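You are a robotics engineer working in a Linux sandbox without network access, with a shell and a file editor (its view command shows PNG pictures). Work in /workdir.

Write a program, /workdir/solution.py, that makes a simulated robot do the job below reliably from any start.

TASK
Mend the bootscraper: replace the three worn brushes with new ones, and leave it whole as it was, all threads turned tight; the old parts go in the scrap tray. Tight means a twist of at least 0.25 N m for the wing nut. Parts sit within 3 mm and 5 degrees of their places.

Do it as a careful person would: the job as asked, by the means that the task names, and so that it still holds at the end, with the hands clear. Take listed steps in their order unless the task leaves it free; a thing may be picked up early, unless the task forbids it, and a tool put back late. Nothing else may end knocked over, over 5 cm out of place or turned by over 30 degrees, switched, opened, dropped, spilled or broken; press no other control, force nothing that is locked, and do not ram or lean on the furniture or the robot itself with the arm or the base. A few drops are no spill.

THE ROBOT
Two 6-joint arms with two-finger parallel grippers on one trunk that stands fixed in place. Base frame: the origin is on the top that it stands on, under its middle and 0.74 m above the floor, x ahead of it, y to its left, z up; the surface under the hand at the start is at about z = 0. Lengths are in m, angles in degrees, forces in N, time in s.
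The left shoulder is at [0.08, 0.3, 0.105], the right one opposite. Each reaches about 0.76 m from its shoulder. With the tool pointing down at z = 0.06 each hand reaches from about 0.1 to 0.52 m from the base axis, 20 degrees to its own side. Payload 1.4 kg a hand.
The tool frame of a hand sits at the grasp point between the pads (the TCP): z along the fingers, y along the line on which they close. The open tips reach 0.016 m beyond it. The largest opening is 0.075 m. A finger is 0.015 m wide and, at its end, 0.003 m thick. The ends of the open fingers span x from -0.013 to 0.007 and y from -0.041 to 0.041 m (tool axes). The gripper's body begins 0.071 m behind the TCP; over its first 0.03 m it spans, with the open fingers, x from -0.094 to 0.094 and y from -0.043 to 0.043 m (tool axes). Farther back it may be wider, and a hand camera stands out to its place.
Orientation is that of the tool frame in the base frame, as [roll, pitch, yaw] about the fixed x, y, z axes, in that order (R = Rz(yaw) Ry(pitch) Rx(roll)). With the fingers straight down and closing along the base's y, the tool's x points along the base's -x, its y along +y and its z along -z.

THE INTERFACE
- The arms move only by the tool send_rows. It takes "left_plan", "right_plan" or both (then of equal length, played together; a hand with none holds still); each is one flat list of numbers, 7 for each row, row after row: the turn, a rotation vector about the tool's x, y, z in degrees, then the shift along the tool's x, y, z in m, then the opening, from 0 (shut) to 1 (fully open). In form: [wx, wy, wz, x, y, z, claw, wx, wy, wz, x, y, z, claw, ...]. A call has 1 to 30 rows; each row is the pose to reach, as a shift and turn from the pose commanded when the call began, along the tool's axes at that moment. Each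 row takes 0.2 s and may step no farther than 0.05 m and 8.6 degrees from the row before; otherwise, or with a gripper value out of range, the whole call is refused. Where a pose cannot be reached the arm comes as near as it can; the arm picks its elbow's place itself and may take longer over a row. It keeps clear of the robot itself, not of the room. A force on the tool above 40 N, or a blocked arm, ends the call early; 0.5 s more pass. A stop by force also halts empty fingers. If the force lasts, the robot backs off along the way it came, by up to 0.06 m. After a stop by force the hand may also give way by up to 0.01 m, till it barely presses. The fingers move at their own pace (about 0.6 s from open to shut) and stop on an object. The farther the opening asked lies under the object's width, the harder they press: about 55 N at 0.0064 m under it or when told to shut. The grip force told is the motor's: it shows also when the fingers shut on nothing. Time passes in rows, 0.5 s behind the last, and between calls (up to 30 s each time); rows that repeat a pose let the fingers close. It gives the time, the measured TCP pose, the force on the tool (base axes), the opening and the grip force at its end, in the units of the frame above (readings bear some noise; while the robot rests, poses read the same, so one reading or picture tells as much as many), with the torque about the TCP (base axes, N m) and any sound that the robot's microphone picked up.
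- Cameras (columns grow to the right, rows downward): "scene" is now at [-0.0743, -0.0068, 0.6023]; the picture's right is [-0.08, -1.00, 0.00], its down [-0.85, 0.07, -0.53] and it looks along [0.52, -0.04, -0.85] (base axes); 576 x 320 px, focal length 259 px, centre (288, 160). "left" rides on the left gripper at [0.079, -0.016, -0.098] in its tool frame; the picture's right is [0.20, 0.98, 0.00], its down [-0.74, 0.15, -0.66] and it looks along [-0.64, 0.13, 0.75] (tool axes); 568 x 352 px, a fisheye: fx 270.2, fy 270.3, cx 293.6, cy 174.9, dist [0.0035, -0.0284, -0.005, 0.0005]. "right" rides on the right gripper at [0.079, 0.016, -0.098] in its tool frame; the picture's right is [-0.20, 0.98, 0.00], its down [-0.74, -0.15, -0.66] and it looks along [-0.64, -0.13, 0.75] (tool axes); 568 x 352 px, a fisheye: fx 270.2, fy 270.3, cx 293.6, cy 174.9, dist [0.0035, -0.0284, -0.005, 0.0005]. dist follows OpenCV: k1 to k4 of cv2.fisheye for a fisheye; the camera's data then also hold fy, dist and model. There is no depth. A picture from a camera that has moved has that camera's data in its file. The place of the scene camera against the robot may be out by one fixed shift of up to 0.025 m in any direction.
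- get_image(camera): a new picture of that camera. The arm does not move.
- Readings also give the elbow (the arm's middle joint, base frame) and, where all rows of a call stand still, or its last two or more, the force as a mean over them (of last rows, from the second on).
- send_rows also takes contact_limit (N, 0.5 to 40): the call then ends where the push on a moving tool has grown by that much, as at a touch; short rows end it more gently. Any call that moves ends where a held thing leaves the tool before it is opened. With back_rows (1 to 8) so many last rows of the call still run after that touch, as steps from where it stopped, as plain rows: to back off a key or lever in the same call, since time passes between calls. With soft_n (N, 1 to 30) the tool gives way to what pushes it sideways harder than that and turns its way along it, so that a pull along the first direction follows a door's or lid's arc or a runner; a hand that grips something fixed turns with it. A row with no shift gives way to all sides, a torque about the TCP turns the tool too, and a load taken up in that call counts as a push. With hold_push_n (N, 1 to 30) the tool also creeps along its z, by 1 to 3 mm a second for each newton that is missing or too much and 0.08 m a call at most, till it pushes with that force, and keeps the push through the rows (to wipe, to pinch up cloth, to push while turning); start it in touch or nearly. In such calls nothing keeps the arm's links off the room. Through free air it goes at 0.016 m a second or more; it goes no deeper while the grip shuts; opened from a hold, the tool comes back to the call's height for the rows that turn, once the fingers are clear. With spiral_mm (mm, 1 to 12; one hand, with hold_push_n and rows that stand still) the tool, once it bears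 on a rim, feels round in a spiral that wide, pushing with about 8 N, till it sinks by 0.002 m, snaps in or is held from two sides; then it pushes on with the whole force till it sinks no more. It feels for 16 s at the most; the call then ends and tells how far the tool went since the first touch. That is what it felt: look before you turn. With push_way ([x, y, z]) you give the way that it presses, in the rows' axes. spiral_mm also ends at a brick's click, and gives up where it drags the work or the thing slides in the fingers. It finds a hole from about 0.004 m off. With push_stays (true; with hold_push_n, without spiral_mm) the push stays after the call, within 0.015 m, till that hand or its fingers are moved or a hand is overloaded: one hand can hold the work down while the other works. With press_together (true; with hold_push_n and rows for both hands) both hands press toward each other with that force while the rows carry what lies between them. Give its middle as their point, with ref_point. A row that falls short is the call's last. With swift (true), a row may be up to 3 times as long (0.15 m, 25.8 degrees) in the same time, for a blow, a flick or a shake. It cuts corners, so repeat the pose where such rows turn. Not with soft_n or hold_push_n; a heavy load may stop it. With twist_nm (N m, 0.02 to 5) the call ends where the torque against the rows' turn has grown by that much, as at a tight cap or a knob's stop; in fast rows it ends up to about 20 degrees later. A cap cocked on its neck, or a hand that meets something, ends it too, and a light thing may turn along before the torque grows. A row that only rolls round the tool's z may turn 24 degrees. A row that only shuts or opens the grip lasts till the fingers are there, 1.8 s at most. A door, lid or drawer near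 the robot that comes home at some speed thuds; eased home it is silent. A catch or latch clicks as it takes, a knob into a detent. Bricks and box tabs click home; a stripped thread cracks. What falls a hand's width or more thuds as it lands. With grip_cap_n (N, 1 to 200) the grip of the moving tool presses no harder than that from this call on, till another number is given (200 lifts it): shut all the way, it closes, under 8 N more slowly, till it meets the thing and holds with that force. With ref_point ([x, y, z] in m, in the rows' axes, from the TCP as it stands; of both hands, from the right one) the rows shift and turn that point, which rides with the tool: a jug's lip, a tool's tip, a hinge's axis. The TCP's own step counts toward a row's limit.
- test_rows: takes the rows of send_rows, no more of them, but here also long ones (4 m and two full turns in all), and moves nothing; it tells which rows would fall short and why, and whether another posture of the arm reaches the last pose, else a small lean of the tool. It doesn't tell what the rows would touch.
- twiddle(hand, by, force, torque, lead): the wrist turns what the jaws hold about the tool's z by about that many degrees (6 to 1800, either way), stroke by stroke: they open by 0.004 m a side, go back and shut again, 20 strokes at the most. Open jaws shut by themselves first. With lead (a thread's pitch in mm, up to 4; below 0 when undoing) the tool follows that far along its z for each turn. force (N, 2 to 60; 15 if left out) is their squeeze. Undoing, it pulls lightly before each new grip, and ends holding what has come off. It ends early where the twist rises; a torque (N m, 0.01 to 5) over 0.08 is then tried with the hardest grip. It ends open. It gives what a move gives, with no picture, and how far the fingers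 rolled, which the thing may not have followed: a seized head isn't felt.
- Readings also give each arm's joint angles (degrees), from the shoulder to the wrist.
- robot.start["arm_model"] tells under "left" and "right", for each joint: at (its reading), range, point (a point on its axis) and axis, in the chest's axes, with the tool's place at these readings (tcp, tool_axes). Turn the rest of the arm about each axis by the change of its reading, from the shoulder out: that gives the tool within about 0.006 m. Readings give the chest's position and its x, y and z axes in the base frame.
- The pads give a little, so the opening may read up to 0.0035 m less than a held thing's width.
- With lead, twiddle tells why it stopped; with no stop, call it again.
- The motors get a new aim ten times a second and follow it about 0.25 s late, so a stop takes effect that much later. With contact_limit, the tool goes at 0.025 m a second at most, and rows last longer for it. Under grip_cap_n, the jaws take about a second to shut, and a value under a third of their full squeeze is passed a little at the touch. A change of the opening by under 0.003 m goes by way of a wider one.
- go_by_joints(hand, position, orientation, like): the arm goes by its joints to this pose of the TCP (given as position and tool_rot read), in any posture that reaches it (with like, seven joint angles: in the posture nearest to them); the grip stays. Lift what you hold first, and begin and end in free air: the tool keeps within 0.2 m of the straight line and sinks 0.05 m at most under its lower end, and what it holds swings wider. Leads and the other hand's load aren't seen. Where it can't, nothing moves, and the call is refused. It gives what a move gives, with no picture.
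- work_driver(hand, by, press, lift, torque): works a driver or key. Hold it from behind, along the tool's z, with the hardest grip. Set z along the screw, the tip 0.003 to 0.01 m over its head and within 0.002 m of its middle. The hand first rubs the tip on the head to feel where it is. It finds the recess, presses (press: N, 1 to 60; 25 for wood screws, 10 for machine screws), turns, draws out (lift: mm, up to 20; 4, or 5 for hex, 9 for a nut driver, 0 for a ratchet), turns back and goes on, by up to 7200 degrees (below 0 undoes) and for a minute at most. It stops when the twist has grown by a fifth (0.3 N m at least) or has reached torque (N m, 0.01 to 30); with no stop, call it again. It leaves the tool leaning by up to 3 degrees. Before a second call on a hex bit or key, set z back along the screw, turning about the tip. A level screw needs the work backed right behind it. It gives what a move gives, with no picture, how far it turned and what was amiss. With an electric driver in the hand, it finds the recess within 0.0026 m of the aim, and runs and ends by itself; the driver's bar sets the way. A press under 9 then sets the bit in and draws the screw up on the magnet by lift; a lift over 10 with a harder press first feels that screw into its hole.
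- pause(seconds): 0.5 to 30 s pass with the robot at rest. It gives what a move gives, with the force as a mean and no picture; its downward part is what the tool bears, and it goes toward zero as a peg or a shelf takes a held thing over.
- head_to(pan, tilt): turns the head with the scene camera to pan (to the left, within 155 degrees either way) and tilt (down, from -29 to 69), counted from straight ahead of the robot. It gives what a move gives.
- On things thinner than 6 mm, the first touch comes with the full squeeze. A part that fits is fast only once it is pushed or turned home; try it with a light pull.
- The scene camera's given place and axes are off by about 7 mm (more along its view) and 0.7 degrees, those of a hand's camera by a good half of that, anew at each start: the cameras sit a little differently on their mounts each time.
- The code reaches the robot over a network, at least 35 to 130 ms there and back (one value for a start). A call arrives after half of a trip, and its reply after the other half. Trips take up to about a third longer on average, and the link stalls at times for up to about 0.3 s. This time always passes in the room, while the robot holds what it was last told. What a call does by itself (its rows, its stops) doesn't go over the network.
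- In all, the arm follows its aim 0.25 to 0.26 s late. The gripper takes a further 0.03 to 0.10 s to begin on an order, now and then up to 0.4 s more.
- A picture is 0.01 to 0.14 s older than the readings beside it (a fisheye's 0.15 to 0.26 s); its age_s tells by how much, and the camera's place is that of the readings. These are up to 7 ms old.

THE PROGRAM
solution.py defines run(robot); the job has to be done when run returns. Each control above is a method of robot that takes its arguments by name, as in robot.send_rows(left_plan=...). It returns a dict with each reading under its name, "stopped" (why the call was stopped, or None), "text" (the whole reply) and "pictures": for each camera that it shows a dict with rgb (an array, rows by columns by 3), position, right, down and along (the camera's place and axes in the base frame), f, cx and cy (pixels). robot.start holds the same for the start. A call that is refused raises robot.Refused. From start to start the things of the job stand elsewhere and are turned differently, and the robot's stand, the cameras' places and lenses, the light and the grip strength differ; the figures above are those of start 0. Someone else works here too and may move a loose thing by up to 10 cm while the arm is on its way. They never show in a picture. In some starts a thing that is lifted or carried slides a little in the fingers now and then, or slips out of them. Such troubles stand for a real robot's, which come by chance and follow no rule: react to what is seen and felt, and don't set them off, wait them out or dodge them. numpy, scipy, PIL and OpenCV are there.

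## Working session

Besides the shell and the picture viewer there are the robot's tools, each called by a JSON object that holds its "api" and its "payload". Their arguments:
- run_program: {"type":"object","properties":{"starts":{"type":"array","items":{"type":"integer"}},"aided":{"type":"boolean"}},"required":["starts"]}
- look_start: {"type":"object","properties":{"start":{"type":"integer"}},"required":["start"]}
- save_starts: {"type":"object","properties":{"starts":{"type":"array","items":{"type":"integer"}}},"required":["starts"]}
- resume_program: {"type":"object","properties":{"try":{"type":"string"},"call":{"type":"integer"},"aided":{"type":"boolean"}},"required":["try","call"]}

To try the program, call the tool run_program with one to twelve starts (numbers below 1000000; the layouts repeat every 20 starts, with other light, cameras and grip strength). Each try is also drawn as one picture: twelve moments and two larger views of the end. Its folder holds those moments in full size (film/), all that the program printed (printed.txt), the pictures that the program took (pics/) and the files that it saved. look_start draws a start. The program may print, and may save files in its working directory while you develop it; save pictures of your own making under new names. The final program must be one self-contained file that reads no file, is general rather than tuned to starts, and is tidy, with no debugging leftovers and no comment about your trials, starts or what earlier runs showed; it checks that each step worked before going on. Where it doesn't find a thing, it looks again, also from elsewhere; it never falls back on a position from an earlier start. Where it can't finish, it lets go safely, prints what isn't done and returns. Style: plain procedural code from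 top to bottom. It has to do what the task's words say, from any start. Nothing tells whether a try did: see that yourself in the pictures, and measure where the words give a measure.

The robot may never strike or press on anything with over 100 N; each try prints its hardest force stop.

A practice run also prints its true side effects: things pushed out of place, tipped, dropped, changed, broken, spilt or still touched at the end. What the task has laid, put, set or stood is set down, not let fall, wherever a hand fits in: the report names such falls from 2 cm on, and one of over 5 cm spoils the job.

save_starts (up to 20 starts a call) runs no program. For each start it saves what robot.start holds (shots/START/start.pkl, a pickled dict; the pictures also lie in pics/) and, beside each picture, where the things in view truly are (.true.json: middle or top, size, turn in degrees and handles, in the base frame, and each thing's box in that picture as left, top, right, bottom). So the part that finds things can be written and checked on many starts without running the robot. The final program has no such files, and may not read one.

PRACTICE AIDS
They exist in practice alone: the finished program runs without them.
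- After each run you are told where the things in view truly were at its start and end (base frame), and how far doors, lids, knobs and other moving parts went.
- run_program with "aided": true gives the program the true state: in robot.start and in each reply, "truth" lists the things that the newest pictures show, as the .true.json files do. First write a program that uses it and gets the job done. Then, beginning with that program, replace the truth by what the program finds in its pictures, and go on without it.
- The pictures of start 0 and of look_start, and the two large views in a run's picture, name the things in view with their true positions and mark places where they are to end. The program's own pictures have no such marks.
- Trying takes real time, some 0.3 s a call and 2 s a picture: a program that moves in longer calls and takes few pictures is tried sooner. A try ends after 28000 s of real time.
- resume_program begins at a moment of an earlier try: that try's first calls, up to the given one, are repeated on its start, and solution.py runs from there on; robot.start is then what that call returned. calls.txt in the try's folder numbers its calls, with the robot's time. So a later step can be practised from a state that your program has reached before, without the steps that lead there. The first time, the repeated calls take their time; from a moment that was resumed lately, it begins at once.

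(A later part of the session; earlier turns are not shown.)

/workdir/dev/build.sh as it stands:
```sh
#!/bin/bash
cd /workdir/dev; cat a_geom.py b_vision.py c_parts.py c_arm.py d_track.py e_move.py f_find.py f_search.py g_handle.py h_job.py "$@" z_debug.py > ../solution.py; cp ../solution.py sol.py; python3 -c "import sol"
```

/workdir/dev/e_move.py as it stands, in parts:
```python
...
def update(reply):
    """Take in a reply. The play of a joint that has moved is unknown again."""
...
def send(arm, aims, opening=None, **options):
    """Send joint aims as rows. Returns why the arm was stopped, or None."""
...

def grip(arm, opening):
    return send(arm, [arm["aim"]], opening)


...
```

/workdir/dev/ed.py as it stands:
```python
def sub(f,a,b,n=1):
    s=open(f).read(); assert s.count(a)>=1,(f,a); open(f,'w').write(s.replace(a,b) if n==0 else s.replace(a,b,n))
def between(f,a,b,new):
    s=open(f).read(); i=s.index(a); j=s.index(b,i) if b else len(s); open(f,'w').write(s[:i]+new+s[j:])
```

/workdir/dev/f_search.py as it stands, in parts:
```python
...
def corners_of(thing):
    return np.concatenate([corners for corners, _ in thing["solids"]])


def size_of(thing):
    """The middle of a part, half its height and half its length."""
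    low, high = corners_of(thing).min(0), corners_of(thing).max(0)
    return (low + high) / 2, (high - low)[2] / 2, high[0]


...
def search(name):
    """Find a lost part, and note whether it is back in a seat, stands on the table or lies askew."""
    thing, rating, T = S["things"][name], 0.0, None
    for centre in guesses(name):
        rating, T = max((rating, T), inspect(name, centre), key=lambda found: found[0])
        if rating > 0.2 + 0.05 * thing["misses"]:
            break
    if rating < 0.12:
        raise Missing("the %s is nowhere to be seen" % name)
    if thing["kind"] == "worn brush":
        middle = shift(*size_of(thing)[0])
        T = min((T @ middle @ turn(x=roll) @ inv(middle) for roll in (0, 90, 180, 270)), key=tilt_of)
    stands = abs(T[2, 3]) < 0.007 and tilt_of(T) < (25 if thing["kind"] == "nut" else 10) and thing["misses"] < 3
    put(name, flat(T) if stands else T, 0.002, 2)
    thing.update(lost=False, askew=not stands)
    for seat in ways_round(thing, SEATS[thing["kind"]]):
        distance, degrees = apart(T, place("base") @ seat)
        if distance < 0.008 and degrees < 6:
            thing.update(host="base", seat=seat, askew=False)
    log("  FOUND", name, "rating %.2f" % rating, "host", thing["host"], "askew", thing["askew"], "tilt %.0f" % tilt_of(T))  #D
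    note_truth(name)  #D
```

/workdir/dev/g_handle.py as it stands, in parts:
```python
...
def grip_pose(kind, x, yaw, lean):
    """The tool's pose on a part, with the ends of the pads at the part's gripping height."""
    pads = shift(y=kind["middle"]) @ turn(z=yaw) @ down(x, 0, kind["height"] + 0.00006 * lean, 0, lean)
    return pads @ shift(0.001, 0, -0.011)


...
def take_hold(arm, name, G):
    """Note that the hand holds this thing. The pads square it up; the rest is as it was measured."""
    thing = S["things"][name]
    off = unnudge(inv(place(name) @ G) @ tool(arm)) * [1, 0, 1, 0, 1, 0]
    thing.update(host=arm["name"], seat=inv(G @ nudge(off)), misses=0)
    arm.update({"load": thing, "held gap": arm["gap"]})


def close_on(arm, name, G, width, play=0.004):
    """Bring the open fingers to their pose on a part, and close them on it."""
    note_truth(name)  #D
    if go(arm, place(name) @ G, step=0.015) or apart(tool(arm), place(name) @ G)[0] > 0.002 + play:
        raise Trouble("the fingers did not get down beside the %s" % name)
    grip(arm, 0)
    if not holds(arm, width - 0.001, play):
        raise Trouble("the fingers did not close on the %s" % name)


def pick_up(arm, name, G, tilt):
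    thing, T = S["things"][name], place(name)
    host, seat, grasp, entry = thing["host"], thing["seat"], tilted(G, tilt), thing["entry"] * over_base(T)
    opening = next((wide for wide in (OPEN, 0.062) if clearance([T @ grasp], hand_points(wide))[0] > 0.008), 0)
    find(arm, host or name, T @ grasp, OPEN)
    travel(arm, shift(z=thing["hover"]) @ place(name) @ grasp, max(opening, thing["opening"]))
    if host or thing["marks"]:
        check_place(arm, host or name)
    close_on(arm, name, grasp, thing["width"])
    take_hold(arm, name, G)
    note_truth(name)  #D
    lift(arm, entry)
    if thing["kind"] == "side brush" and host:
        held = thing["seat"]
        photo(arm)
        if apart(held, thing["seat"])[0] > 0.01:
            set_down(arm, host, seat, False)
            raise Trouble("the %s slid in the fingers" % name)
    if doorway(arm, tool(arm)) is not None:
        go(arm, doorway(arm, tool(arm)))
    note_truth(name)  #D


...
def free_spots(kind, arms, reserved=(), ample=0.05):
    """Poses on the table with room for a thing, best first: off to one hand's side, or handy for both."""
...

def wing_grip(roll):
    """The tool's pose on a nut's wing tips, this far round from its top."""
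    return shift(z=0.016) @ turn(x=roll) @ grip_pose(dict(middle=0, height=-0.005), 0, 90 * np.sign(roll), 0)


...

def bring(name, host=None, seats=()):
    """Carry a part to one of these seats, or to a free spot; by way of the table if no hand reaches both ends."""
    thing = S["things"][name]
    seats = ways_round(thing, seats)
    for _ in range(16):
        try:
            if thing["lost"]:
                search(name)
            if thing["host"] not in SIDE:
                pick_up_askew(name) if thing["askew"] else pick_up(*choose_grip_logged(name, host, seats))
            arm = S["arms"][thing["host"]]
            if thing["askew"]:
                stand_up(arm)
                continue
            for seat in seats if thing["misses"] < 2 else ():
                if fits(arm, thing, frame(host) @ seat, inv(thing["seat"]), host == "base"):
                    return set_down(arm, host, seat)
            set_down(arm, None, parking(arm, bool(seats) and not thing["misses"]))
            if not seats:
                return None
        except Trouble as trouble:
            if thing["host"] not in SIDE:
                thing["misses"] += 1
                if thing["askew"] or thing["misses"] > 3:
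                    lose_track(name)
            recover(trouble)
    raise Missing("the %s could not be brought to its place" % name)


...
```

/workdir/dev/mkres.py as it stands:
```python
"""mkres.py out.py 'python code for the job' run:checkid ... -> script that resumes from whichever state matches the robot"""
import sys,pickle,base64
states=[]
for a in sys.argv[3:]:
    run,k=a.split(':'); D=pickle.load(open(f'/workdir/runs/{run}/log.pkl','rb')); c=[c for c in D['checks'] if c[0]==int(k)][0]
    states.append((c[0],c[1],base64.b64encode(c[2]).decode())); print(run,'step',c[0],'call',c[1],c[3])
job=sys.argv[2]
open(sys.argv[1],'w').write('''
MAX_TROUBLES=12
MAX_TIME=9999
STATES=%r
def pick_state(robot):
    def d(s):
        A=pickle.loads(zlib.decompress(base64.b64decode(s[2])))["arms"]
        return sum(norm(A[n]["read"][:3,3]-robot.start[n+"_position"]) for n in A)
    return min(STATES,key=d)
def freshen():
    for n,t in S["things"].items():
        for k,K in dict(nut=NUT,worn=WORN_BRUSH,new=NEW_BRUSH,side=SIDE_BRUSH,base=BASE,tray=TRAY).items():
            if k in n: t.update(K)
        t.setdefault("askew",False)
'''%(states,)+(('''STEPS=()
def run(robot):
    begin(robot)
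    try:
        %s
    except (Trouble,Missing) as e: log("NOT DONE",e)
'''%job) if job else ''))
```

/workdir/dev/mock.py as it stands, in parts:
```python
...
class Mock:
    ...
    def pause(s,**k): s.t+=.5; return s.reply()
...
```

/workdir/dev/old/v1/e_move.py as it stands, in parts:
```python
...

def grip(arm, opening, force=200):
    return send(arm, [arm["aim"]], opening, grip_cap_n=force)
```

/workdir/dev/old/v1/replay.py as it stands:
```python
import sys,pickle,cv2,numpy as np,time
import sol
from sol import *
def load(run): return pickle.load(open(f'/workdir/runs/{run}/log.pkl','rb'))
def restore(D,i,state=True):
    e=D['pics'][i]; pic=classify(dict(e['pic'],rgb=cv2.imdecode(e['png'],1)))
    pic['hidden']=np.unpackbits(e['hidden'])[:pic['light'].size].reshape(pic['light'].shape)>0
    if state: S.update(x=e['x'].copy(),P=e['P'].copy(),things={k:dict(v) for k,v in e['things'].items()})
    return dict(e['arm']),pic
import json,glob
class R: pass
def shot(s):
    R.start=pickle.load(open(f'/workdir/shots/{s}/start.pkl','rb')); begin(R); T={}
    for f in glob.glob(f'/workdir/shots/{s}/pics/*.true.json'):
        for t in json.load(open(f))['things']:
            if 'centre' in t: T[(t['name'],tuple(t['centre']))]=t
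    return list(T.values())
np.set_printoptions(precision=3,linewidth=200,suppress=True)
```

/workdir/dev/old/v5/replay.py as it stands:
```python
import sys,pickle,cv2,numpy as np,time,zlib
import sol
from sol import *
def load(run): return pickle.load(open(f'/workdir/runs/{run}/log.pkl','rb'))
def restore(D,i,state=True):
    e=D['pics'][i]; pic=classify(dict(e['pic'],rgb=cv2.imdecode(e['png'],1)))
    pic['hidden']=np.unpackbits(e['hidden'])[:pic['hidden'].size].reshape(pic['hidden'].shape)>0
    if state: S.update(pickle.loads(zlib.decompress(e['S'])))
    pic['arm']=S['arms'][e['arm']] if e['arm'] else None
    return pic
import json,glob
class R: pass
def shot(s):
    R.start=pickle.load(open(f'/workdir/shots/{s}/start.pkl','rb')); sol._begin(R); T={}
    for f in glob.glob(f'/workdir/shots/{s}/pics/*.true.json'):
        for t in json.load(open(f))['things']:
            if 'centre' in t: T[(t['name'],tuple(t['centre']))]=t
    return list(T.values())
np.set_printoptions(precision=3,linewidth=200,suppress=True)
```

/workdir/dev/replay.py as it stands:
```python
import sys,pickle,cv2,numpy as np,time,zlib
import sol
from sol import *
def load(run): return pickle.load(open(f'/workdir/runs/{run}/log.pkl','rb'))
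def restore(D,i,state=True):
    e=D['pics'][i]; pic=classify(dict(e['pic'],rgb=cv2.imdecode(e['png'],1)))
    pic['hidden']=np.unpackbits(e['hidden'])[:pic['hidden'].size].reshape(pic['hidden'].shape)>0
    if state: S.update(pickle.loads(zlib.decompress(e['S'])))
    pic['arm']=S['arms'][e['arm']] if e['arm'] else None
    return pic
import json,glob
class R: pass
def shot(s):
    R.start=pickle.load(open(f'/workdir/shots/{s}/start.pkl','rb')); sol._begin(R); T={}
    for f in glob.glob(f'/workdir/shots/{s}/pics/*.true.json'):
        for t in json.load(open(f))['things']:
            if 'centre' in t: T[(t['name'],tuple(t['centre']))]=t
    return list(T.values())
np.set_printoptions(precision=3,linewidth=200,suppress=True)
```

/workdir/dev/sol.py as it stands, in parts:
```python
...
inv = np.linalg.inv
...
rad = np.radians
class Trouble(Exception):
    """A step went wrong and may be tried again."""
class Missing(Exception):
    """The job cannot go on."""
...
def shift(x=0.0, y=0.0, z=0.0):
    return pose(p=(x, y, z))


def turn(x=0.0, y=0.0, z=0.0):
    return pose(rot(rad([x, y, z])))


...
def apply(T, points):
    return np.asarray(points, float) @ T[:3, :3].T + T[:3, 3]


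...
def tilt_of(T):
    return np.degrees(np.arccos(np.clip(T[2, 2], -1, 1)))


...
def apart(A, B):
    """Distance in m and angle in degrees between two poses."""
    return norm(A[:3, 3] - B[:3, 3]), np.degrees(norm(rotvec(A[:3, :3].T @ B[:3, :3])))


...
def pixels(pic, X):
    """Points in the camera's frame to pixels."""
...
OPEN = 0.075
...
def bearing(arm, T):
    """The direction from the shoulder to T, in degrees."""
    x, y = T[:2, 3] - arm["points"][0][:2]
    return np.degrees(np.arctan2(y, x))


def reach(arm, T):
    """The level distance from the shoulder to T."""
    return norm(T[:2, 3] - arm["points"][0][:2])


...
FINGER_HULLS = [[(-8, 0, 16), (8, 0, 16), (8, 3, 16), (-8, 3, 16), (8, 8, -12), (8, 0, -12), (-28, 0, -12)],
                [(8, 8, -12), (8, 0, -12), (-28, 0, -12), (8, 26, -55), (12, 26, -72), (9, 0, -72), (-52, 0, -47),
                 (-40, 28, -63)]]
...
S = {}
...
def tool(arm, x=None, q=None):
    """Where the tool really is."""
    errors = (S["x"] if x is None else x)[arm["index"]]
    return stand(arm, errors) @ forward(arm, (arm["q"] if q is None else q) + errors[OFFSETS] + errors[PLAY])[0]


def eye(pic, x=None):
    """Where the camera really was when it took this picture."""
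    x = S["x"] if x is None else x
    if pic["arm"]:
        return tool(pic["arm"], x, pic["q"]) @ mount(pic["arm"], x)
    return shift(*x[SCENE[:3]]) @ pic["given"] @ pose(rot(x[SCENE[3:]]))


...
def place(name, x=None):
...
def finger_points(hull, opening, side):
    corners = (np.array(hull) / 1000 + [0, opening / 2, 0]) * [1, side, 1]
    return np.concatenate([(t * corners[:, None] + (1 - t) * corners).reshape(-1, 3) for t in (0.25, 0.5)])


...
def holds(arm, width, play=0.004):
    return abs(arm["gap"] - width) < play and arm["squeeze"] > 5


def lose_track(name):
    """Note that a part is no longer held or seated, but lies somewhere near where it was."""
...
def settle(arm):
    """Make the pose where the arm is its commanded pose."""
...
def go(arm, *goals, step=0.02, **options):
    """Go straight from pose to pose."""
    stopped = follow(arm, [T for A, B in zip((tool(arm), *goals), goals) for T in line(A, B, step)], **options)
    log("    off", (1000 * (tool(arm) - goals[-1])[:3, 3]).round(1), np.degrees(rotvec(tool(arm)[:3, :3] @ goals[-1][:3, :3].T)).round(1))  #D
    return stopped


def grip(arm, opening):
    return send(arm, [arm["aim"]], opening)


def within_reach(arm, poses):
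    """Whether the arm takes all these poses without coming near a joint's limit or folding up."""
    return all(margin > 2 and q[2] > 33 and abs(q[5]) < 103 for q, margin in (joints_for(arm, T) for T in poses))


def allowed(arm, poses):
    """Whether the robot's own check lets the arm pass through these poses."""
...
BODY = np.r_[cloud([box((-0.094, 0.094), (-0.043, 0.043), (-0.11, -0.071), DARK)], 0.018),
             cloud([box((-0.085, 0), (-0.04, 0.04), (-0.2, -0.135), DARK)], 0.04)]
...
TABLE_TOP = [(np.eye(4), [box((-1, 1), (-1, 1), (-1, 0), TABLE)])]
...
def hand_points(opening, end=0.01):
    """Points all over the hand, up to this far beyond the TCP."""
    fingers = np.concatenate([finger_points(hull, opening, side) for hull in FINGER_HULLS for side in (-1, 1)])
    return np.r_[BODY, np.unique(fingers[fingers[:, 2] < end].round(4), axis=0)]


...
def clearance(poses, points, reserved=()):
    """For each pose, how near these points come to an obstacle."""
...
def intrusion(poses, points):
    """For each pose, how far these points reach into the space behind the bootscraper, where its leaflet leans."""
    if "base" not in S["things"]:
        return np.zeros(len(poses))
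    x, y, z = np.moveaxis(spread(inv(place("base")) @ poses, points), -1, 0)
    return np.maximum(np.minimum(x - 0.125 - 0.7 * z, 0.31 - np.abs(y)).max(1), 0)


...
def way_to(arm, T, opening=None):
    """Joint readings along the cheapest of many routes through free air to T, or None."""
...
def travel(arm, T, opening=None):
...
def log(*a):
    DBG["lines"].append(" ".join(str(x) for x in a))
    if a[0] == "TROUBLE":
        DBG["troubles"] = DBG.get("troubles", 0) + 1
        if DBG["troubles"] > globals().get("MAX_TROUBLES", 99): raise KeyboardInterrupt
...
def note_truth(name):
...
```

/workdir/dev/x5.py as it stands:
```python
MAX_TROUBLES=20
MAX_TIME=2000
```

```bash
cd /workdir/dev; python3 - <<'E'
from ed import *
between('g_handle.py','def close_on(','def pick_up(','''def close_on(arm, name, G, width, play=0.004, step=0.015, press=0.0):
    """Bring the open fingers to their pose on a part, and close them on it."""
    note_truth(name)  #D
    if go(arm, place(name) @ G, step=step, press=press) or apart(tool(arm), place(name) @ G)[0] > 0.002 + play:
        raise Trouble("the fingers did not get down beside the %s" % name)
    grip(arm, 0)
    if not holds(arm, width - 0.001, play):
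        raise Trouble("the fingers did not close on the %s" % name)


''')
between('g_handle.py','def wing_grip(','def bring(','''def wing_grip(roll, way):
    """The tool's pose on a nut's wing tips, this far round from its top; way 1 has the camera on the outside."""
    return shift(z=0.016) @ turn(x=roll) @ grip_pose(dict(middle=0, height=0), 0, -90 * way * np.sign(roll), 0)


def other_grips(thing):
    """Poses of the tool on a part that lies any side up, and the width there; those nearest to its top come first."""
    for roll in 0, 90, -90, 180:
        y, z = apply(turn(x=-roll), corners_of(thing))[:, 1:].T
        y = y[z > z.max() - 0.015]
        face = dict(middle=(y.min() + y.max()) / 2, height=z.max() - 0.011)
        for lean, x in ((lean, x) for lean in (0, 15, 30) for x in np.array([0, 0.3, -0.3]) * size_of(thing)[2]):
            for yaw in 0, 180:
                yield turn(x=roll) @ grip_pose(face, x, yaw, lean), np.ptp(y)
        if thing["kind"] == "nut" and not roll:
            yield from ((wing_grip(side * degrees, way), 0.04) for degrees in (55, 62, 45, 30)
                        for side in (1, -1) for way in (1, -1))


def pick_up_askew(name):
    """Take hold of a part that lies askew, wherever the hand finds room; after misses, in other ways."""
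    thing, T = S["things"][name], place(name)
    arms = sorted(S["arms"].values(), key=lambda arm: reach(arm, T))
    grips = [(*grip, tilt) for tilt in (0, 15, -15, 30, -30) for grip in other_grips(thing)]
    if thing["misses"] > 1:
        np.random.default_rng(thing["misses"]).shuffle(grips)
    for G, width, tilt in grips:
        poses = [shift(z=rise) @ T @ G @ turn(x=tilt) for rise in np.arange(0, 0.007, 0.001)]
        for opening in (min(width + 0.024, OPEN), min(width + 0.012, OPEN)) if poses[0][2, 2] < -0.5 else ():
            free = ((clearance(poses, hand_points(opening, 0.02), TABLE_TOP) > -0.001)
                    & (clearance(poses, hand_points(opening, 0), TABLE_TOP) > 0.003)
                    & (clearance(poses, BODY, TABLE_TOP) > 0.012))
            grasp = poses[free.argmax()]
            for arm in arms if free.any() else ():
                if has_access(arm, grasp):
                    log("GRIP askew", name, arm["name"], "tool tilt %.0f on part %.0f" % (180 - tilt_of(grasp), 180 - tilt_of(G)), "opening %.0f" % (1000 * opening), "rise", free.argmax(), tilt)  #D
                    travel(arm, grasp @ shift(z=-0.04), opening)
                    close_on(arm, name, inv(T) @ grasp, width, 0.011, 0.005, 1)
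                    return take_hold(arm, name, G)
    raise Missing("no hand can take hold of the %s where it lies" % name)


def has_access(arm, T):
    """Whether the hand gets to T and away again, along its fingers as well as upwards."""
    poses = [shift(z=0.04) @ T @ shift(z=-0.04), T @ shift(z=-0.04), T, shift(z=0.04) @ T]
    return not intrusion([T], BODY)[0] and within_reach(arm, poses) and allowed(arm, poses) and way_to(arm, poses[1])


def stand_up(arm):
    """Put the held part on the table as nearly upright as the hand can turn it, and let it settle.

    A nut that would fall back is laid flat instead, where the hand has room to take it by the wing tips."""
    thing, opening = arm["load"], min(arm["gap"] + 0.012, OPEN)
    spots = np.array([T @ turn(z=yaw) for T in free_spots(thing, [arm], (), 0.1)[:300] for yaw in (0, 180)])
    points, nut = hand_points(opening), thing["kind"] == "nut"
    for roll in sorted([*range(-30, 31, 5), 90, -90] if nut else range(-180, 180, 5), key=abs):
        lie = shift(z=-apply(turn(x=roll), corners_of(thing))[:, 2].min()) @ turn(x=roll)
        grasp = lie @ inv(thing["seat"])
        if grasp[2, 2] > -0.3 or apply(grasp, points)[:, 2].min() < 0.001 or apply(grasp, BODY)[:, 2].min() < 0.015:
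            continue
        grasps = [grasp] + [lie @ wing_grip(-55 * np.sign(roll), 1)] * (nut and abs(roll) == 90)
        room = np.min([clearance(spots @ G, np.r_[points, points - [0, 0, 0.04]]) for G in grasps], 0)
        both_ways = np.minimum(room.reshape(-1, 2).min(1), 0.015).repeat(2)
        for k in np.argsort(-both_ways - np.minimum(room, 0.03), kind="stable"):
            T, out = spots[k] @ grasp, rad(bearing(arm, spots[k]))
            if (room[k] > 0.008 and abs(T[:2, 2] @ [np.cos(out), np.sin(out)]) < 0.4
                    and all(has_access(arm, spots[k] @ G) for G in grasps)):
                log("STAND UP", thing["name"], "roll", roll, "tool tilt %.0f" % (180 - tilt_of(T)), (1000 * T[:3, 3]).round(), "room %.0f" % (1000 * room[k]))  #D
                travel(arm, shift(z=0.03) @ T)
                go(arm, T, step=0.006, press=1)
                note_truth(thing["name"])  #D
                lose_track(thing["name"])
                go(arm, tool(arm))
                grip(arm, opening)
                return go(arm, T @ shift(z=-0.04), shift(z=0.04) @ T @ shift(z=-0.04), step=0.01)
    raise Missing("there is no room on the table for the %s" % thing["name"])


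''')
sub('f_search.py','rating > 0.2 + 0.05 * thing["misses"]','rating > min(0.2 + 0.05 * thing["misses"], 0.35)')
E
./build.sh x5.py; (OMP_NUM_THREADS=1 timeout 500 python3 mock2.py 1 10 0 > /tmp/a.txt 2>&1 & OMP_NUM_THREADS=1 timeout 500 python3 mock2.py 1 10 5 > /tmp/b.txt 2>&1; wait); cut -c1-260 /tmp/a.txt /tmp/b.txt; nproc
```

```text
0  wing nut 122 r 0.39 [389.  97.] | FAIL no hand can take hold of the right wing nut where it lies t 0 cpu 2 
0  wing nut 90 r 0.33 [313.  81.] | left tool tilt 0 on part 90 opening 46 rise 0 0 roll 90 tool tilt 0 [349. 361. 15.] room 23  t 22 cpu 6 
0 ide brush 54 r 0.25 [107. -58.] | right tool tilt 59 on part 30 opening 75 rise 0 0 roll 0 tool tilt 30 [ 86. -556. 63.] room 73  t 19 cpu 4 
0 ide brush 90 r 0.23 [ 192. -106.] | right tool tilt 0 on part 90 opening 75 rise 0 0 roll 20 tool tilt 70 [ 161. -559. 42.] room 45  t 21 cpu 4 
0 ide brush -90 r 0.34 [364. 158.] | left tool tilt 0 on part 90 opening 62 rise 0 0 roll -20 tool tilt 70 [379. 416. 59.] room 18  t 20 cpu 3 
0 ide brush 180 r 0.19 [ 227. -392.] | right tool tilt 0 on part 180 opening 60 rise 0 0 roll 110 tool tilt 70 [ 159. -579. 57.] room 25  t 16 cpu 3 
0 w brush 1 90 r 0.24 [149. -79.] | right tool tilt 0 on part 90 opening 62 rise 0 0 roll 30 tool tilt 60 [ 164. -554. 36.] room 8  t 18 cpu 4 
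0 w brush 1 180 r 0.25 [ 253. -454.] | right tool tilt 0 on part 180 opening 52 rise 6 0 roll -115 tool tilt 65 [ 116. -539. 34.] room 32  t 16 cpu 3 
0  wing nut 122 r 0.14 [ 201. -311.] | right tool tilt 2 on part 90 opening 46 rise 2 30 roll 90 tool tilt 0 [ 129. -578. 18.] room 25  t 17 cpu 8 
0  wing nut 90 r 0.24 [ 211. -108.] | right tool tilt 35 on part 55 opening 64 rise 0 0 roll 15 tool tilt 41 [ 79. -540. 29.] room 43  t 22 cpu 3 
start 0 t 185 cpu 42 leaf 39 elbow 178 lack [-0.0, -0.0, -0.0] close [] {} | ar:n0 []
5  wing nut 122 r 0.11 [ 154. -235.] | right tool tilt 17 on part 90 opening 34 rise 6 15 roll 90 tool tilt 0 [ 129. -520. 21.] room 32  t 25 cpu 5 
5  wing nut 90 r 0.15 [ 210. -281.] | right tool tilt 0 on part 90 opening 34 rise 0 0 roll 90 tool tilt 0 [ 129. -519. 16.] room 32  t 18 cpu 3 
5 ide brush 54 r 0.30 [146.  14.] | left tool tilt 39 on part 90 opening 75 rise 0 0 roll 35 tool tilt 56 [ 91. -75. 46.] room 9  t 21 cpu 8 
5 ide brush 90 r 0.19 [  93. -109.] | right tool tilt 0 on part 90 opening 75 rise 0 0 roll 35 tool tilt 55 [ 133. -527. 46.] room 16  t 19 cpu 8 
5 ide brush -90 r 0.27 [134. -40.] | right tool tilt 21 on part 90 opening 62 rise 5 -15 roll -50 tool tilt 42 [ 42. -489. 73.] room 11  t 25 cpu 10 
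5 ide brush 180 r 0.20 [  90. -106.] | right tool tilt 0 on part 180 opening 60 rise 0 0 roll -115 tool tilt 65 [ 144. -519. 43.] room 20  t 22 cpu 4 
5 w brush 1 90 r 0.30 [214.  41.] | left tool tilt 0 on part 90 opening 50 rise 0 0 roll 40 tool tilt 50 [120. 82. 39.] room 10  t 19 cpu 5 
5 w brush 1 180 r 0.19 [187. 163.] | left tool tilt 0 on part 180 opening 64 rise 0 0 roll -120 tool tilt 60 [407. 421. 34.] room 17  t 17 cpu 3 
5  wing nut 122 r 0.23 [141. -81.] | left tool tilt 2 on part 90 opening 46 rise 2 30 roll 90 tool tilt 0 [389. 395. 17.] room 31  t 26 cpu 9 
5  wing nut 90 r 0.30 [ 336. -408.] | right tool tilt 0 on part 90 opening 46 rise 0 0 roll 90 tool tilt 0 [ 129. -519. 15.] room 32  t 18 cpu 4 
start 5 t 225 cpu 58 leaf 53 elbow 217 lack [-0.0, -0.0, -0.0] close [] {} | ar:n0 []
2
```

```bash
cd /workdir/dev; python3 - <<'E'
from replay import *
ims=[]
for run,i in (('013_start40',3),('011_start29',1),('011_start20',1)):
    D=load(run); pic=restore(D,i)
    if 'base' not in S['things']: pass
    for n,a in S['arms'].items():
        sc=5; im=cv2.resize(pic['rgb'][:,:,::-1],None,fx=sc,fy=sc,interpolation=cv2.INTER_CUBIC); im=(255*(im/255.)**.5).astype(np.uint8)
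        C=inv(eye(pic))@tool(a); px=lambda P:np.round((pixels(pic,apply(C,P))+.5)*sc).astype(np.int32)
        for z in (-.071,-.101): cv2.polylines(im,[px([(-.094,-.043,z),(.094,-.043,z),(.094,.043,z),(-.094,.043,z)])],True,(0,255,255),1)
        for s in (-1,1):
            for h in FINGER_HULLS: cv2.polylines(im,[cv2.convexHull(px(finger_points(h,a['gap'],s)))],True,(0,0,255),1)
        c=px([(0,0,-.06)])[0]; im=np.pad(im,((250,250),(250,250),(0,0))); ims.append(im[c[1]:c[1]+500,c[0]:c[0]+500])
cv2.imwrite('/workdir/pics/m.png',np.vstack([np.hstack(ims[:2]),np.hstack(ims[2:4])]))
E
```

```text
(no output)
```

View /workdir/pics/m.png

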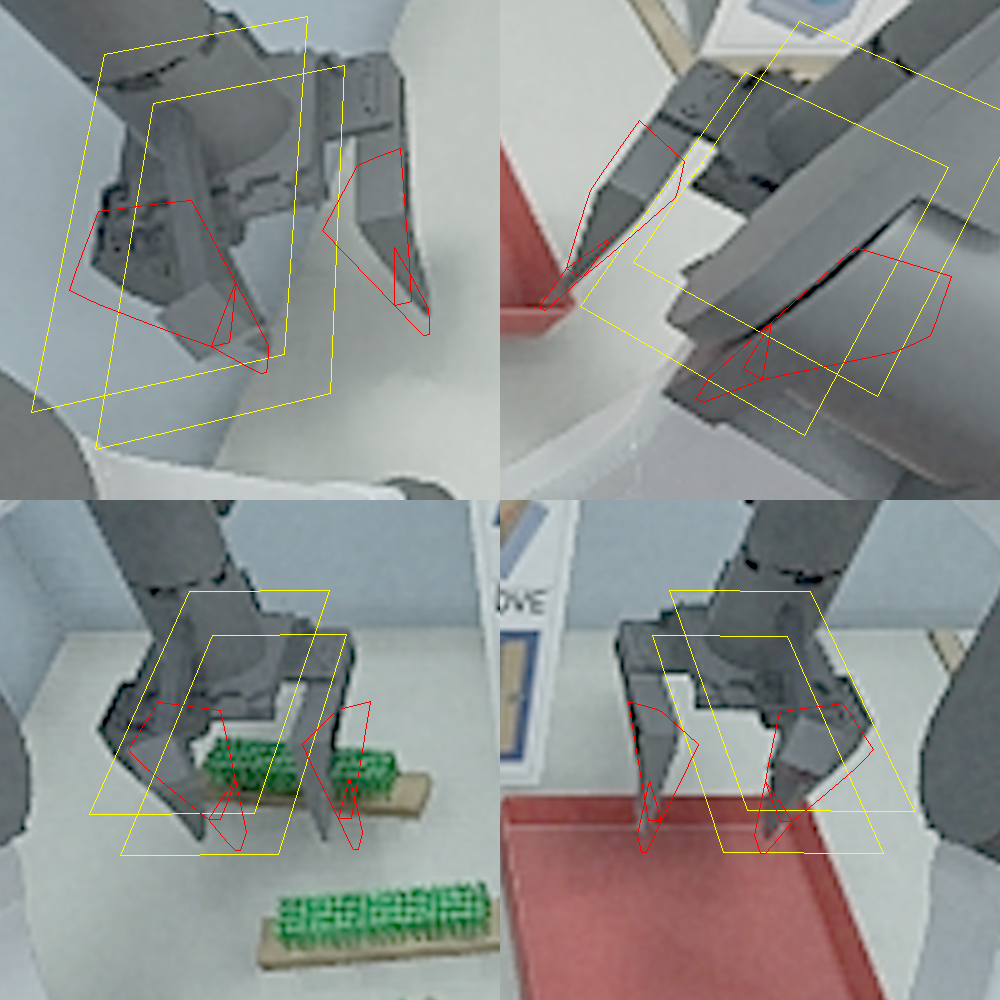

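```bash
cd /workdir/dev; python3 mkres.py x9.py 'bring("right wing nut")' 012_start40:103 012_start40:104 012_start40:105 012_start40:106; sed -i 's/^MAX_TROUBLES=12/MAX_TROUBLES=4/; s/^MAX_TIME=9999/MAX_TIME=480/' x9.py; ./build.sh x9.py
```

```text
012_start40 step 103 call 107 dropped
012_start40 step 104 call 132 dropped
012_start40 step 105 call 157 dropped
012_start40 step 106 call 182 dropped
```

{"api": "resume_program", "payload": {"try": "012_start40", "call": 132, "aided": true}}

```text
start 40: the program ran to its end; ended at 330 s after 128 calls; force stops 0; side effects: none; picture: runs/014_start40/film.png
truly, at the start (base frame, m): green sole brush middle [0.144, 0.125, 0.019], turned -178.0 degrees; green sole brush middle [0.315, 0.211, 0.019], turned -88.0 degrees; green sole brush middle [0.505, 0.229, 0.019], turned 151.0 degrees; black side brush middle [0.385, -0.022, 0.054], turned 90.0 degrees; black side brush middle [0.385, -0.193, 0.054], turned -90.0 degrees; wing nut middle [0.385, -0.006, 0.097], turned -90.0 degrees; wing nut middle [0.385, -0.209, 0.097], turned -90.0 degrees; worn brush middle [0.323, -0.108, 0.027], turned -90.0 degrees; worn brush middle [0.385, -0.108, 0.027], turned -90.0 degrees; worn brush middle [0.447, -0.108, 0.027], turned -90.0 degrees; scrap top [0.395, -0.408, 0.004], turned -90.0 degrees; scrap tray middle [0.395, -0.408, 0.018], turned -90.0 degrees; bootscraper base middle [0.385, -0.108, 0.05], turned -90.0 degrees; leaflet middle [0.639, -0.107, 0.133], turned -90.0 degrees
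truly, at the end (base frame, m): green sole brush middle [0.144, 0.125, 0.019], turned -178.0 degrees; green sole brush middle [0.315, 0.211, 0.019], turned -88.0 degrees; green sole brush middle [0.505, 0.229, 0.019], turned 151.0 degrees; black side brush middle [0.385, -0.022, 0.054], turned 90.0 degrees; black side brush middle [0.385, -0.193, 0.054], turned -90.0 degrees; wing nut middle [0.385, -0.006, 0.097], turned -90.0 degrees; wing nut middle [0.044, -0.443, 0.008], turned 170.0 degrees; worn brush middle [0.323, -0.108, 0.027], turned -90.0 degrees; worn brush middle [0.385, -0.108, 0.027], turned -90.0 degrees; worn brush middle [0.447, -0.108, 0.027], turned -90.0 degrees; scrap top [0.395, -0.407, 0.004], turned -90.0 degrees; scrap tray middle [0.395, -0.407, 0.018], turned -90.0 degrees; table tennis ball middle [0.115, -0.888, 0.028], turned 90.0 degrees; table tennis ball middle [0.115, -0.958, 0.028], turned 90.0 degrees; ball rest middle [0.115, -0.958, 0.006], turned -90.0 degrees
```

```bash
cd /workdir/runs; grep -n -E "GRIP|STAND|FOUND|TROUBLE|INSPECT|TRUE|NOT DONE|off " 014*/log.txt | cut -c1-190 | head -70
```

```text
19:  INSPECT right wing nut [ 221. -205.   11.] 3 rating 0.01 [ 321. -220.   45.] yaw -109 tilt 19
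42:  INSPECT right wing nut [ 221. -432.   11.] 3 rating 0.69 [ 218. -426.    7.] yaw 114 tilt 118
43:  FOUND right wing nut rating 0.69 host None askew True tilt 118
44:      TRUE right wing nut [ 219. -430.    8.] -63.0 122 est-true [-1.   3.8 -0.9] -2.9 base [0.385, -0.108] -90.0 est-true [4.4 1.2]
47:GRIP askew right wing nut right tool tilt 13 on part 90 opening 34 rise 5 15
50:      TRUE right wing nut [ 219. -430.    8.] -63.0 122 est-true [-1.   3.8 -0.9] -2.9 base [0.385, -0.108] -90.0 est-true [4.4 1.2]
52:    off [-2.1  0.5  0.5] [0.4 0.2 0.1]
82:STAND UP right wing nut roll -90 tool tilt 0 [ 129. -583.   21.] room 32
86:    off [-1.4  1.  -2. ] [ 0.4  0.2 -0. ]
87:      TRUE right wing nut [ 125. -585.    8.] -74.0 89 est-true [ 2.5  6.1 -1.7] -16.0
89:    off [-0.   0.2 -0. ] [-0.  0. -0.]
92:    off [ 0.2 -0.2 -0.7] [ 0.2  0.2 -0. ]
111:  INSPECT right wing nut [ 128. -579.   11.] 3 rating 0.63 [ 121. -581.    8.] yaw -76 tilt 89
112:  FOUND right wing nut rating 0.63 host None askew True tilt 89
113:      TRUE right wing nut [ 125. -585.    8.] -74.0 90 est-true [-3.5  4.2 -0.2] -1.9
116:GRIP askew right wing nut right tool tilt 3 on part 90 opening 46 rise 0 0
119:      TRUE right wing nut [ 125. -585.    8.] -74.0 90 est-true [-3.5  4.2 -0.2] -1.9
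121:    off [-1.2  0.6  0.3] [0.3 0.1 0.2]
153:STAND UP right wing nut roll 90 tool tilt 15 [ 129. -515.   17.] room 31
157:    off [-1.2  2.8 -0. ] [0.6 0.1 0. ]
158:      TRUE right wing nut [ 126. -521.    9.] -89.0 91 est-true [ 1.7  3.9 -0.8] -1.0
160:    off [ 0.  -0.1  0.1] [-0. -0. -0.]
163:    off [-0.5  0.2 -0.2] [-0.1  0.1 -0.1]
182:  INSPECT right wing nut [ 128. -517.   11.] 3 rating 0.24 [  45. -437.    8.] yaw -12 tilt 90
183:  INSPECT right wing nut [  45. -437.    8.] 0 rating 0.24
184:  FOUND right wing nut rating 0.24 host None askew True tilt 90
185:      TRUE right wing nut [  44. -443.    8.] 170.0 90 est-true [ 0.8  5.6 -0.3] -1.6
217:NOT DONE no hand can take hold of the right wing nut where it lies
```

```bash
cd /workdir/dev; sed -n '50,58p;82,93p;153,183p' ../runs/014*/log.txt | grep -v TEST | cut -c1-200; python3 - <<'E'
from replay import *
D=load('014_start40'); last=None
for i,e in enumerate(D['pics']):
    print(i,[(t['centre'],t['yaw'],t['tilt']) for t in e['truth'] or [] if 'wing' in t['name'] and t['centre'][2]<.05])
for m in D['moves']:
    w=[(t['centre'],t['yaw'],t['tilt']) for t in m['truth'] or [] if 'wing' in t['name'] and t['centre'][2]<.08]
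    if w!=last: print(m['t'],w,(1000*m['tool'][:3,3]).round())
    last=w
E
python3 view.py 014_start40 3 0.7 7 8 9 10 11 12 raw
```

```text
      TRUE right wing nut [ 219. -430.    8.] -63.0 122 est-true [-1.   3.8 -0.9] -2.9 base [0.385, -0.108] -90.0 est-true [4.4 1.2]
t252 c161 r [ 214.4 -431.9   19.9] yaw -65.8 z [11.3  6.2] lag [-0.7 -0.7 -0.8  1.1 -0.1 -0.8] F [-1.4 -1.8  6.2] Mz 0.03 gap 34.6 0.0   
    off [-2.1  0.5  0.5] [0.4 0.2 0.1]
t253 c162 r [ 214.7 -431.5   18.9] yaw -65.7 z [11.4  6. ] lag [-0.5 -0.8 -0.5  0.7 -0.  -0.7] F [-1.8 -0.7  6.9] Mz 0.03 gap 14.0 55.2   
 travel cost 0.49 top 61 lack 0 rows 6
 travel cost 0.87 top 61 lack 0 rows 11
STAND UP right wing nut roll -90 tool tilt 0 [ 129. -583.   21.] room 32
 travel cost 0.62 top 51 lack 0 rows 8
t262 c177 r [ 128.4 -583.6   51.3] yaw -90.0 z [0.  0.2] lag [ 0.3 -0.8  0.8 -0.8 -0.4 -0.5] F [-0.3  3.3 -1.5] Mz 0.04 gap 13.9 55.1   
t264 c178 r [ 127.6 -582.4   19.1] yaw -90.0 z [-0.2  0.7] lag [ 0.3 -0.6 -0.6  0.5 -0.2 -0.1] F [ 0.9 -0.7  3.4] Mz 0.03 gap 13.9 54.8   
    off [-1.4  1.  -2. ] [ 0.4  0.2 -0. ]
      TRUE right wing nut [ 125. -585.    8.] -74.0 89 est-true [ 2.5  6.1 -1.7] -16.0
t264 c179 r [ 127.6 -582.2   19.1] yaw -90.0 z [-0.2  0.7] lag [ 0.3 -0.6 -0.5  0.3 -0.2 -0.1] F [ 1.2 -1.4  2.6] Mz 0.0 gap 13.9 55.1   
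    off [-0.   0.2 -0. ] [-0.  0. -0.]
t265 c180 r [ 127.5 -582.1   19. ] yaw -90.0 z [-0.2  0.7] lag [ 0.3 -0.7 -0.5  0.3 -0.2 -0.1] F [ 0.8 -1.2  2.3] Mz 0.02 gap 25.9 0.1   
t268 c181 r [ 129.2 -583.8  100.4] yaw -90.0 z [-0.2  0.5] lag [-0.3  1.   0.4 -0.5  0.6 -0.3] F [-0.5  0.1 -2.4] Mz 0.05 gap 25.9 0.1   
    off [ 0.2 -0.2 -0.7] [ 0.2  0.2 -0. ]
STAND UP right wing nut roll 90 tool tilt 15 [ 129. -515.   17.] room 31
 travel cost 0.43 top 49 lack 0 rows 6
t303 c213 r [ 128.2 -515.5   47.5] yaw -89.9 z [ -0.2 -14.8] lag [-0.4  0.5 -0.5  0.5 -0.2 -0.5] F [ 0.  -2.6  0.8] Mz 0.04 gap 14.0 54.7   
t305 c214 r [ 127.8 -512.5   17. ] yaw -89.9 z [ -0.1 -14. ] lag [ 0.2 -0.9 -0.7  1.   0.4 -0.1] F [0.4 1.4 6.7] Mz 0.02 gap 13.9 55.2   
    off [-1.2  2.8 -0. ] [0.6 0.1 0. ]
      TRUE right wing nut [ 126. -521.    9.] -89.0 91 est-true [ 1.7  3.9 -0.8] -1.0
t306 c215 r [ 127.8 -512.6   17.1] yaw -89.9 z [ -0.1 -14.1] lag [ 0.2 -0.6 -0.6  0.5  0.4 -0.1] F [0.3 0.3 5.2] Mz 0.0 gap 13.9 55.1   
    off [ 0.  -0.1  0.1] [-0. -0. -0.]
t307 c216 r [ 124.9 -512.3   17.1] yaw -89.9 z [ -1.  -14.1] lag [ 0.2 -0.6 -0.6  0.7  1.3 -0.2] F [ 0.4 -0.1  4.2] Mz -0.01 gap 25.7 0.0   
t309 c217 r [ 128.5 -505.    95.4] yaw -90.0 z [ -0.1 -14.8] lag [-0.4  0.4  0.8 -0.6  0.2 -0.4] F [-0.7 -0.3 -3.1] Mz 0.0 gap 25.9 0.1   
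    off [-0.5  0.2 -0.2] [-0.1  0.1 -0.1]
 travel cost 0.44 top 100 lack 0 rows 8
t312 c219 r [ 133.  -508.    58.6] yaw -122.0 z [-2.6 -4. ] lag [ 0.3 -0.4 -0.4  0.1  0.5 -0.3] F [0.4 0.4 1.6] Mz 0.04 gap 75.0 0.2   
PHOTO 10 right
  see base
   fit 0.00 surprise 0.0 [0. 0. 0.] [-0.  0.  0.]
 travel cost 0.59 top 100 lack 0 rows 11
t316 c223 r [ 123.2 -506.6   58.8] yaw -73.1 z [ 1.5 -4.8] lag [ 0.  -0.8 -0.1 -0.   0.5  0.5] F [0.  0.  1.7] Mz -0.05 gap 75.0 0.1   
PHOTO 11 right
  see base
   fit 0.00 surprise 0.0 [ 0. -0.  0.] [ 0. -0.  0.]
 travel cost 0.59 top 100 lack 0 rows 11
t320 c227 r [ 117.1 -513.2   59.4] yaw -22.6 z [ 4.8 -1.6] lag [-0.  -0.4 -0.6  0.4  0.1 -0.1] F [ 2.3 -0.4  1.9] Mz -0.06 gap 75.0 0.1   
PHOTO 12 right
  see base
   fit 0.67 surprise 0.2 [0.1 0.2 0.6] [ 0.1 -0.1  0. ]
  INSPECT right wing nut [ 128. -517.   11.] 3 rating 0.24 [  45. -437.    8.] yaw -12 tilt 90
  INSPECT right wing nut [  45. -437.    8.] 0 rating 0.24
0 [([0.219, -0.43, 0.008], -63.0, 122)]
1 [([0.219, -0.43, 0.008], -63.0, 122)]
2 [([0.219, -0.43, 0.008], -63.0, 122)]
3 [([0.219, -0.43, 0.008], -63.0, 122)]
4 [([0.219, -0.43, 0.008], -63.0, 122)]
5 [([0.219, -0.43, 0.008], -63.0, 122)]
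6 [([0.219, -0.43, 0.008], -63.0, 122)]
7 [([0.125, -0.585, 0.008], -74.0, 90)]
8 [([0.125, -0.585, 0.008], -74.0, 90)]
9 [([0.125, -0.585, 0.008], -74.0, 90)]
10 [([0.044, -0.443, 0.008], 170.0, 90)]
11 [([0.044, -0.443, 0.008], 170.0, 90)]
12 [([0.044, -0.443, 0.008], 170.0, 90)]
211.5 [([0.219, -0.43, 0.008], -63.0, 122)] [ 211. -202.   59.]
252.9 [([0.211, -0.435, 0.008], -46.0, 101)] [ 215. -431.   19.]
261.8 [([0.126, -0.587, 0.04], -73.0, 89)] [ 128. -584.   51.]
263.6 [([0.125, -0.585, 0.008], -74.0, 89)] [ 128. -582.   19.]
265.3 [([0.125, -0.585, 0.008], -73.0, 90)] [ 128. -582.   19.]
267.9 [([0.125, -0.585, 0.008], -74.0, 90)] [ 129. -584.  100.]
294.1 [([0.124, -0.585, 0.008], -74.0, 90)] [ 123. -578.   17.]
303.3 [([0.126, -0.524, 0.039], -89.0, 90)] [ 128. -516.   47.]
305.1 [([0.126, -0.521, 0.009], -89.0, 91)] [ 128. -513.   17.]
306.8 [([0.116, -0.521, 0.01], -88.0, 89)] [ 125. -512.   17.]
309.2 [] [ 129. -505.   95.]
311.7 [([0.044, -0.443, 0.008], 170.0, 90)] [ 133. -508.   59.]
```

View /workdir/pics/m.png

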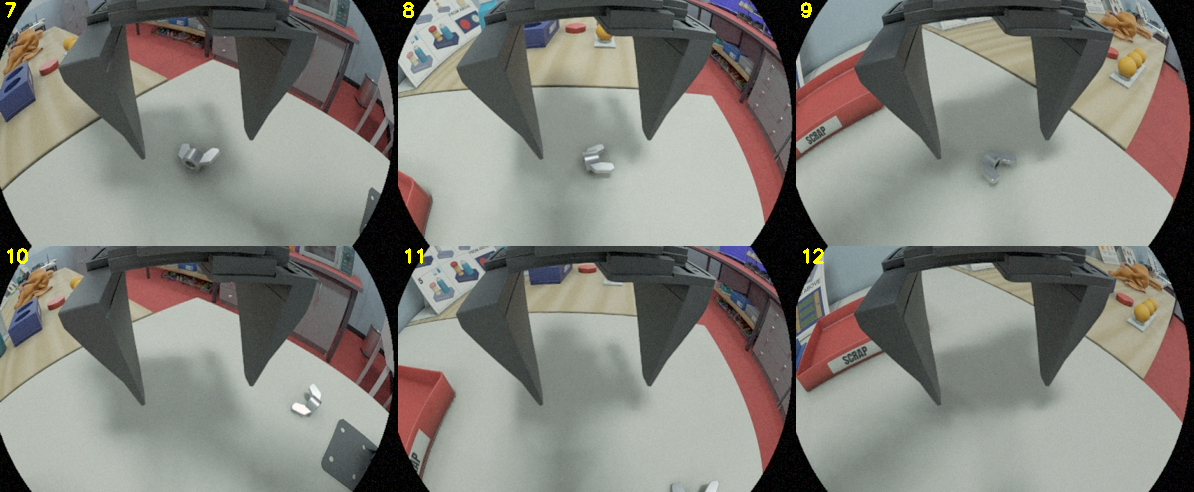

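```bash
cd /workdir/dev; python3 - <<'E'
from ed import *
sub('e_move.py','''def grip(arm, opening):
    return send(arm, [arm["aim"]], opening)''','''def grip(arm, opening, force=200):
    return send(arm, [arm["aim"]], opening, grip_cap_n=force)''')
sub('g_handle.py','def close_on(arm, name, G, width, play=0.004, step=0.015, press=0.0):','def close_on(arm, name, G, width, play=0.004, force=200, step=0.015, press=0.0):')
sub('g_handle.py','''    grip(arm, 0)
    if not holds(arm, width - 0.001, play):''','''    grip(arm, 0, force)
    if not holds(arm, width - 0.001, play):''')
sub('g_handle.py','close_on(arm, name, inv(T) @ grasp, width, 0.011, 0.005, 1)','close_on(arm, name, inv(T) @ grasp, width, 0.011, 14 if thing["kind"] == "nut" else 200, 0.005, 1)')
sub('g_handle.py','''        grasps = [grasp] + [lie @ wing_grip(-55 * np.sign(roll), 1)] * (nut and abs(roll) == 90)
''','''        grasps = [grasp] + [turn(z=yaw) @ lie @ wing_grip(-55 * np.sign(roll), 1)
                            for yaw in (-20, 20) if nut and abs(roll) == 90]
''')
sub('g_handle.py','''            if (room[k] > 0.008 and abs(T[:2, 2] @ [np.cos(out), np.sin(out)]) < 0.4
                    and all(has_access(arm, spots[k] @ G) for G in grasps)):''','''            if (room[k] > 0.008 and abs(T[:2, 2] @ [np.cos(out), np.sin(out)]) < 0.4
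                    and within_reach(arm, spots[k] @ grasps) and all(has_access(arm, G) for G in spots[k] @ grasps)):''')
sub('g_handle.py','''                grip(arm, opening)
                return go(arm, T @ shift(z=-0.04), shift(z=0.04) @ T @ shift(z=-0.04), step=0.01)''','''                grip(arm, opening)
                update(S["robot"].pause(seconds=1.5))
                go(arm, T @ shift(z=-0.015), step=0.003)
                return go(arm, T @ shift(z=-0.04), shift(z=0.04) @ T @ shift(z=-0.04), step=0.015)''')
E
sed -i 's/^MAX_TIME=480/MAX_TIME=450/' x9.py; ./build.sh x9.py; OMP_NUM_THREADS=1 timeout 200 python3 mock2.py 2 2 0 5 8 | cut -c1-220
```

```text
0  wing nut 122 r 0.22 [ 217. -142.] | right tool tilt 2 on part 90 opening 46 rise 2 30 roll 90 tool tilt 0 [ 189. -539. 17.] room 39  t 22 cpu 6 
0  wing nut 90 r 0.23 [249. 176.] | left tool tilt 0 on part 90 opening 34 rise 0 0 roll 90 tool tilt 0 [349. 361. 15.] room 13  t 19 cpu 4 
start 0 t 54 cpu 11 leaf 158 elbow 174 lack [-0.0, -0.0, -0.0] close [] {} | ar:n0 []
5  wing nut 122 r 0.24 [150. -81.] | right tool tilt 17 on part 90 opening 34 rise 6 15 roll 90 tool tilt 0 [ 193. -531. 21.] room 14  t 24 cpu 5 
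5  wing nut 90 r 0.24 [244. 145.] | left tool tilt 0 on part 90 opening 46 rise 0 0 roll 90 tool tilt 0 [309. 401. 15.] room 21  t 22 cpu 4 
start 5 t 58 cpu 11 leaf 106 elbow 209 lack [-0.0, -0.0, -0.0] close [] {} | ar:n0 []
8  wing nut 122 r 0.26 [283. 427.] | left tool tilt 17 on part 90 opening 34 rise 6 15 roll 90 tool tilt 0 [160. 51. 21.] room 16  t 27 cpu 5 
8  wing nut 90 r 0.36 [394. 446.] | left tool tilt 0 on part 90 opening 34 rise 2 0 roll 90 tool tilt 0 [161. 51. 16.] room 17  t 29 cpu 5 
start 8 t 69 cpu 11 leaf 88 elbow 409 lack [-0.0, -0.0, -0.0] close [] {} | ar:n2 []
```

{"api": "resume_program", "payload": {"try": "012_start40", "call": 132, "aided": true}}

```text
start 40: the program ran to its end; ended at 457 s after 158 calls; force stops 0; side effects: none; picture: runs/015_start40/film.png
truly, at the start (base frame, m): green sole brush middle [0.144, 0.125, 0.019], turned -178.0 degrees; green sole brush middle [0.315, 0.211, 0.019], turned -88.0 degrees; green sole brush middle [0.505, 0.229, 0.019], turned 151.0 degrees; black side brush middle [0.385, -0.022, 0.054], turned 90.0 degrees; black side brush middle [0.385, -0.193, 0.054], turned -90.0 degrees; wing nut middle [0.385, -0.006, 0.097], turned -90.0 degrees; wing nut middle [0.385, -0.209, 0.097], turned -90.0 degrees; worn brush middle [0.323, -0.108, 0.027], turned -90.0 degrees; worn brush middle [0.385, -0.108, 0.027], turned -90.0 degrees; worn brush middle [0.447, -0.108, 0.027], turned -90.0 degrees; scrap top [0.395, -0.408, 0.004], turned -90.0 degrees; scrap tray middle [0.395, -0.408, 0.018], turned -90.0 degrees; bootscraper base middle [0.385, -0.108, 0.05], turned -90.0 degrees; leaflet middle [0.639, -0.107, 0.133], turned -90.0 degrees
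truly, at the end (base frame, m): green sole brush middle [0.144, 0.125, 0.019], turned -178.0 degrees; green sole brush middle [0.315, 0.211, 0.019], turned -88.0 degrees; green sole brush middle [0.505, 0.229, 0.019], turned 151.0 degrees; black side brush middle [0.385, -0.022, 0.054], turned 90.0 degrees; black side brush middle [0.385, -0.193, 0.054], turned -90.0 degrees; wing nut middle [0.385, -0.006, 0.097], turned -90.0 degrees; wing nut middle [0.204, -0.558, 0.008], turned -75.0 degrees; worn brush middle [0.323, -0.108, 0.027], turned -90.0 degrees; worn brush middle [0.385, -0.108, 0.027], turned -90.0 degrees; worn brush middle [0.447, -0.108, 0.027], turned -90.0 degrees; scrap top [0.395, -0.407, 0.004], turned -90.0 degrees; scrap tray middle [0.395, -0.407, 0.018], turned -90.0 degrees; kit caddy middle [0.28, -0.942, 0.023], turned -90.0 degrees
```

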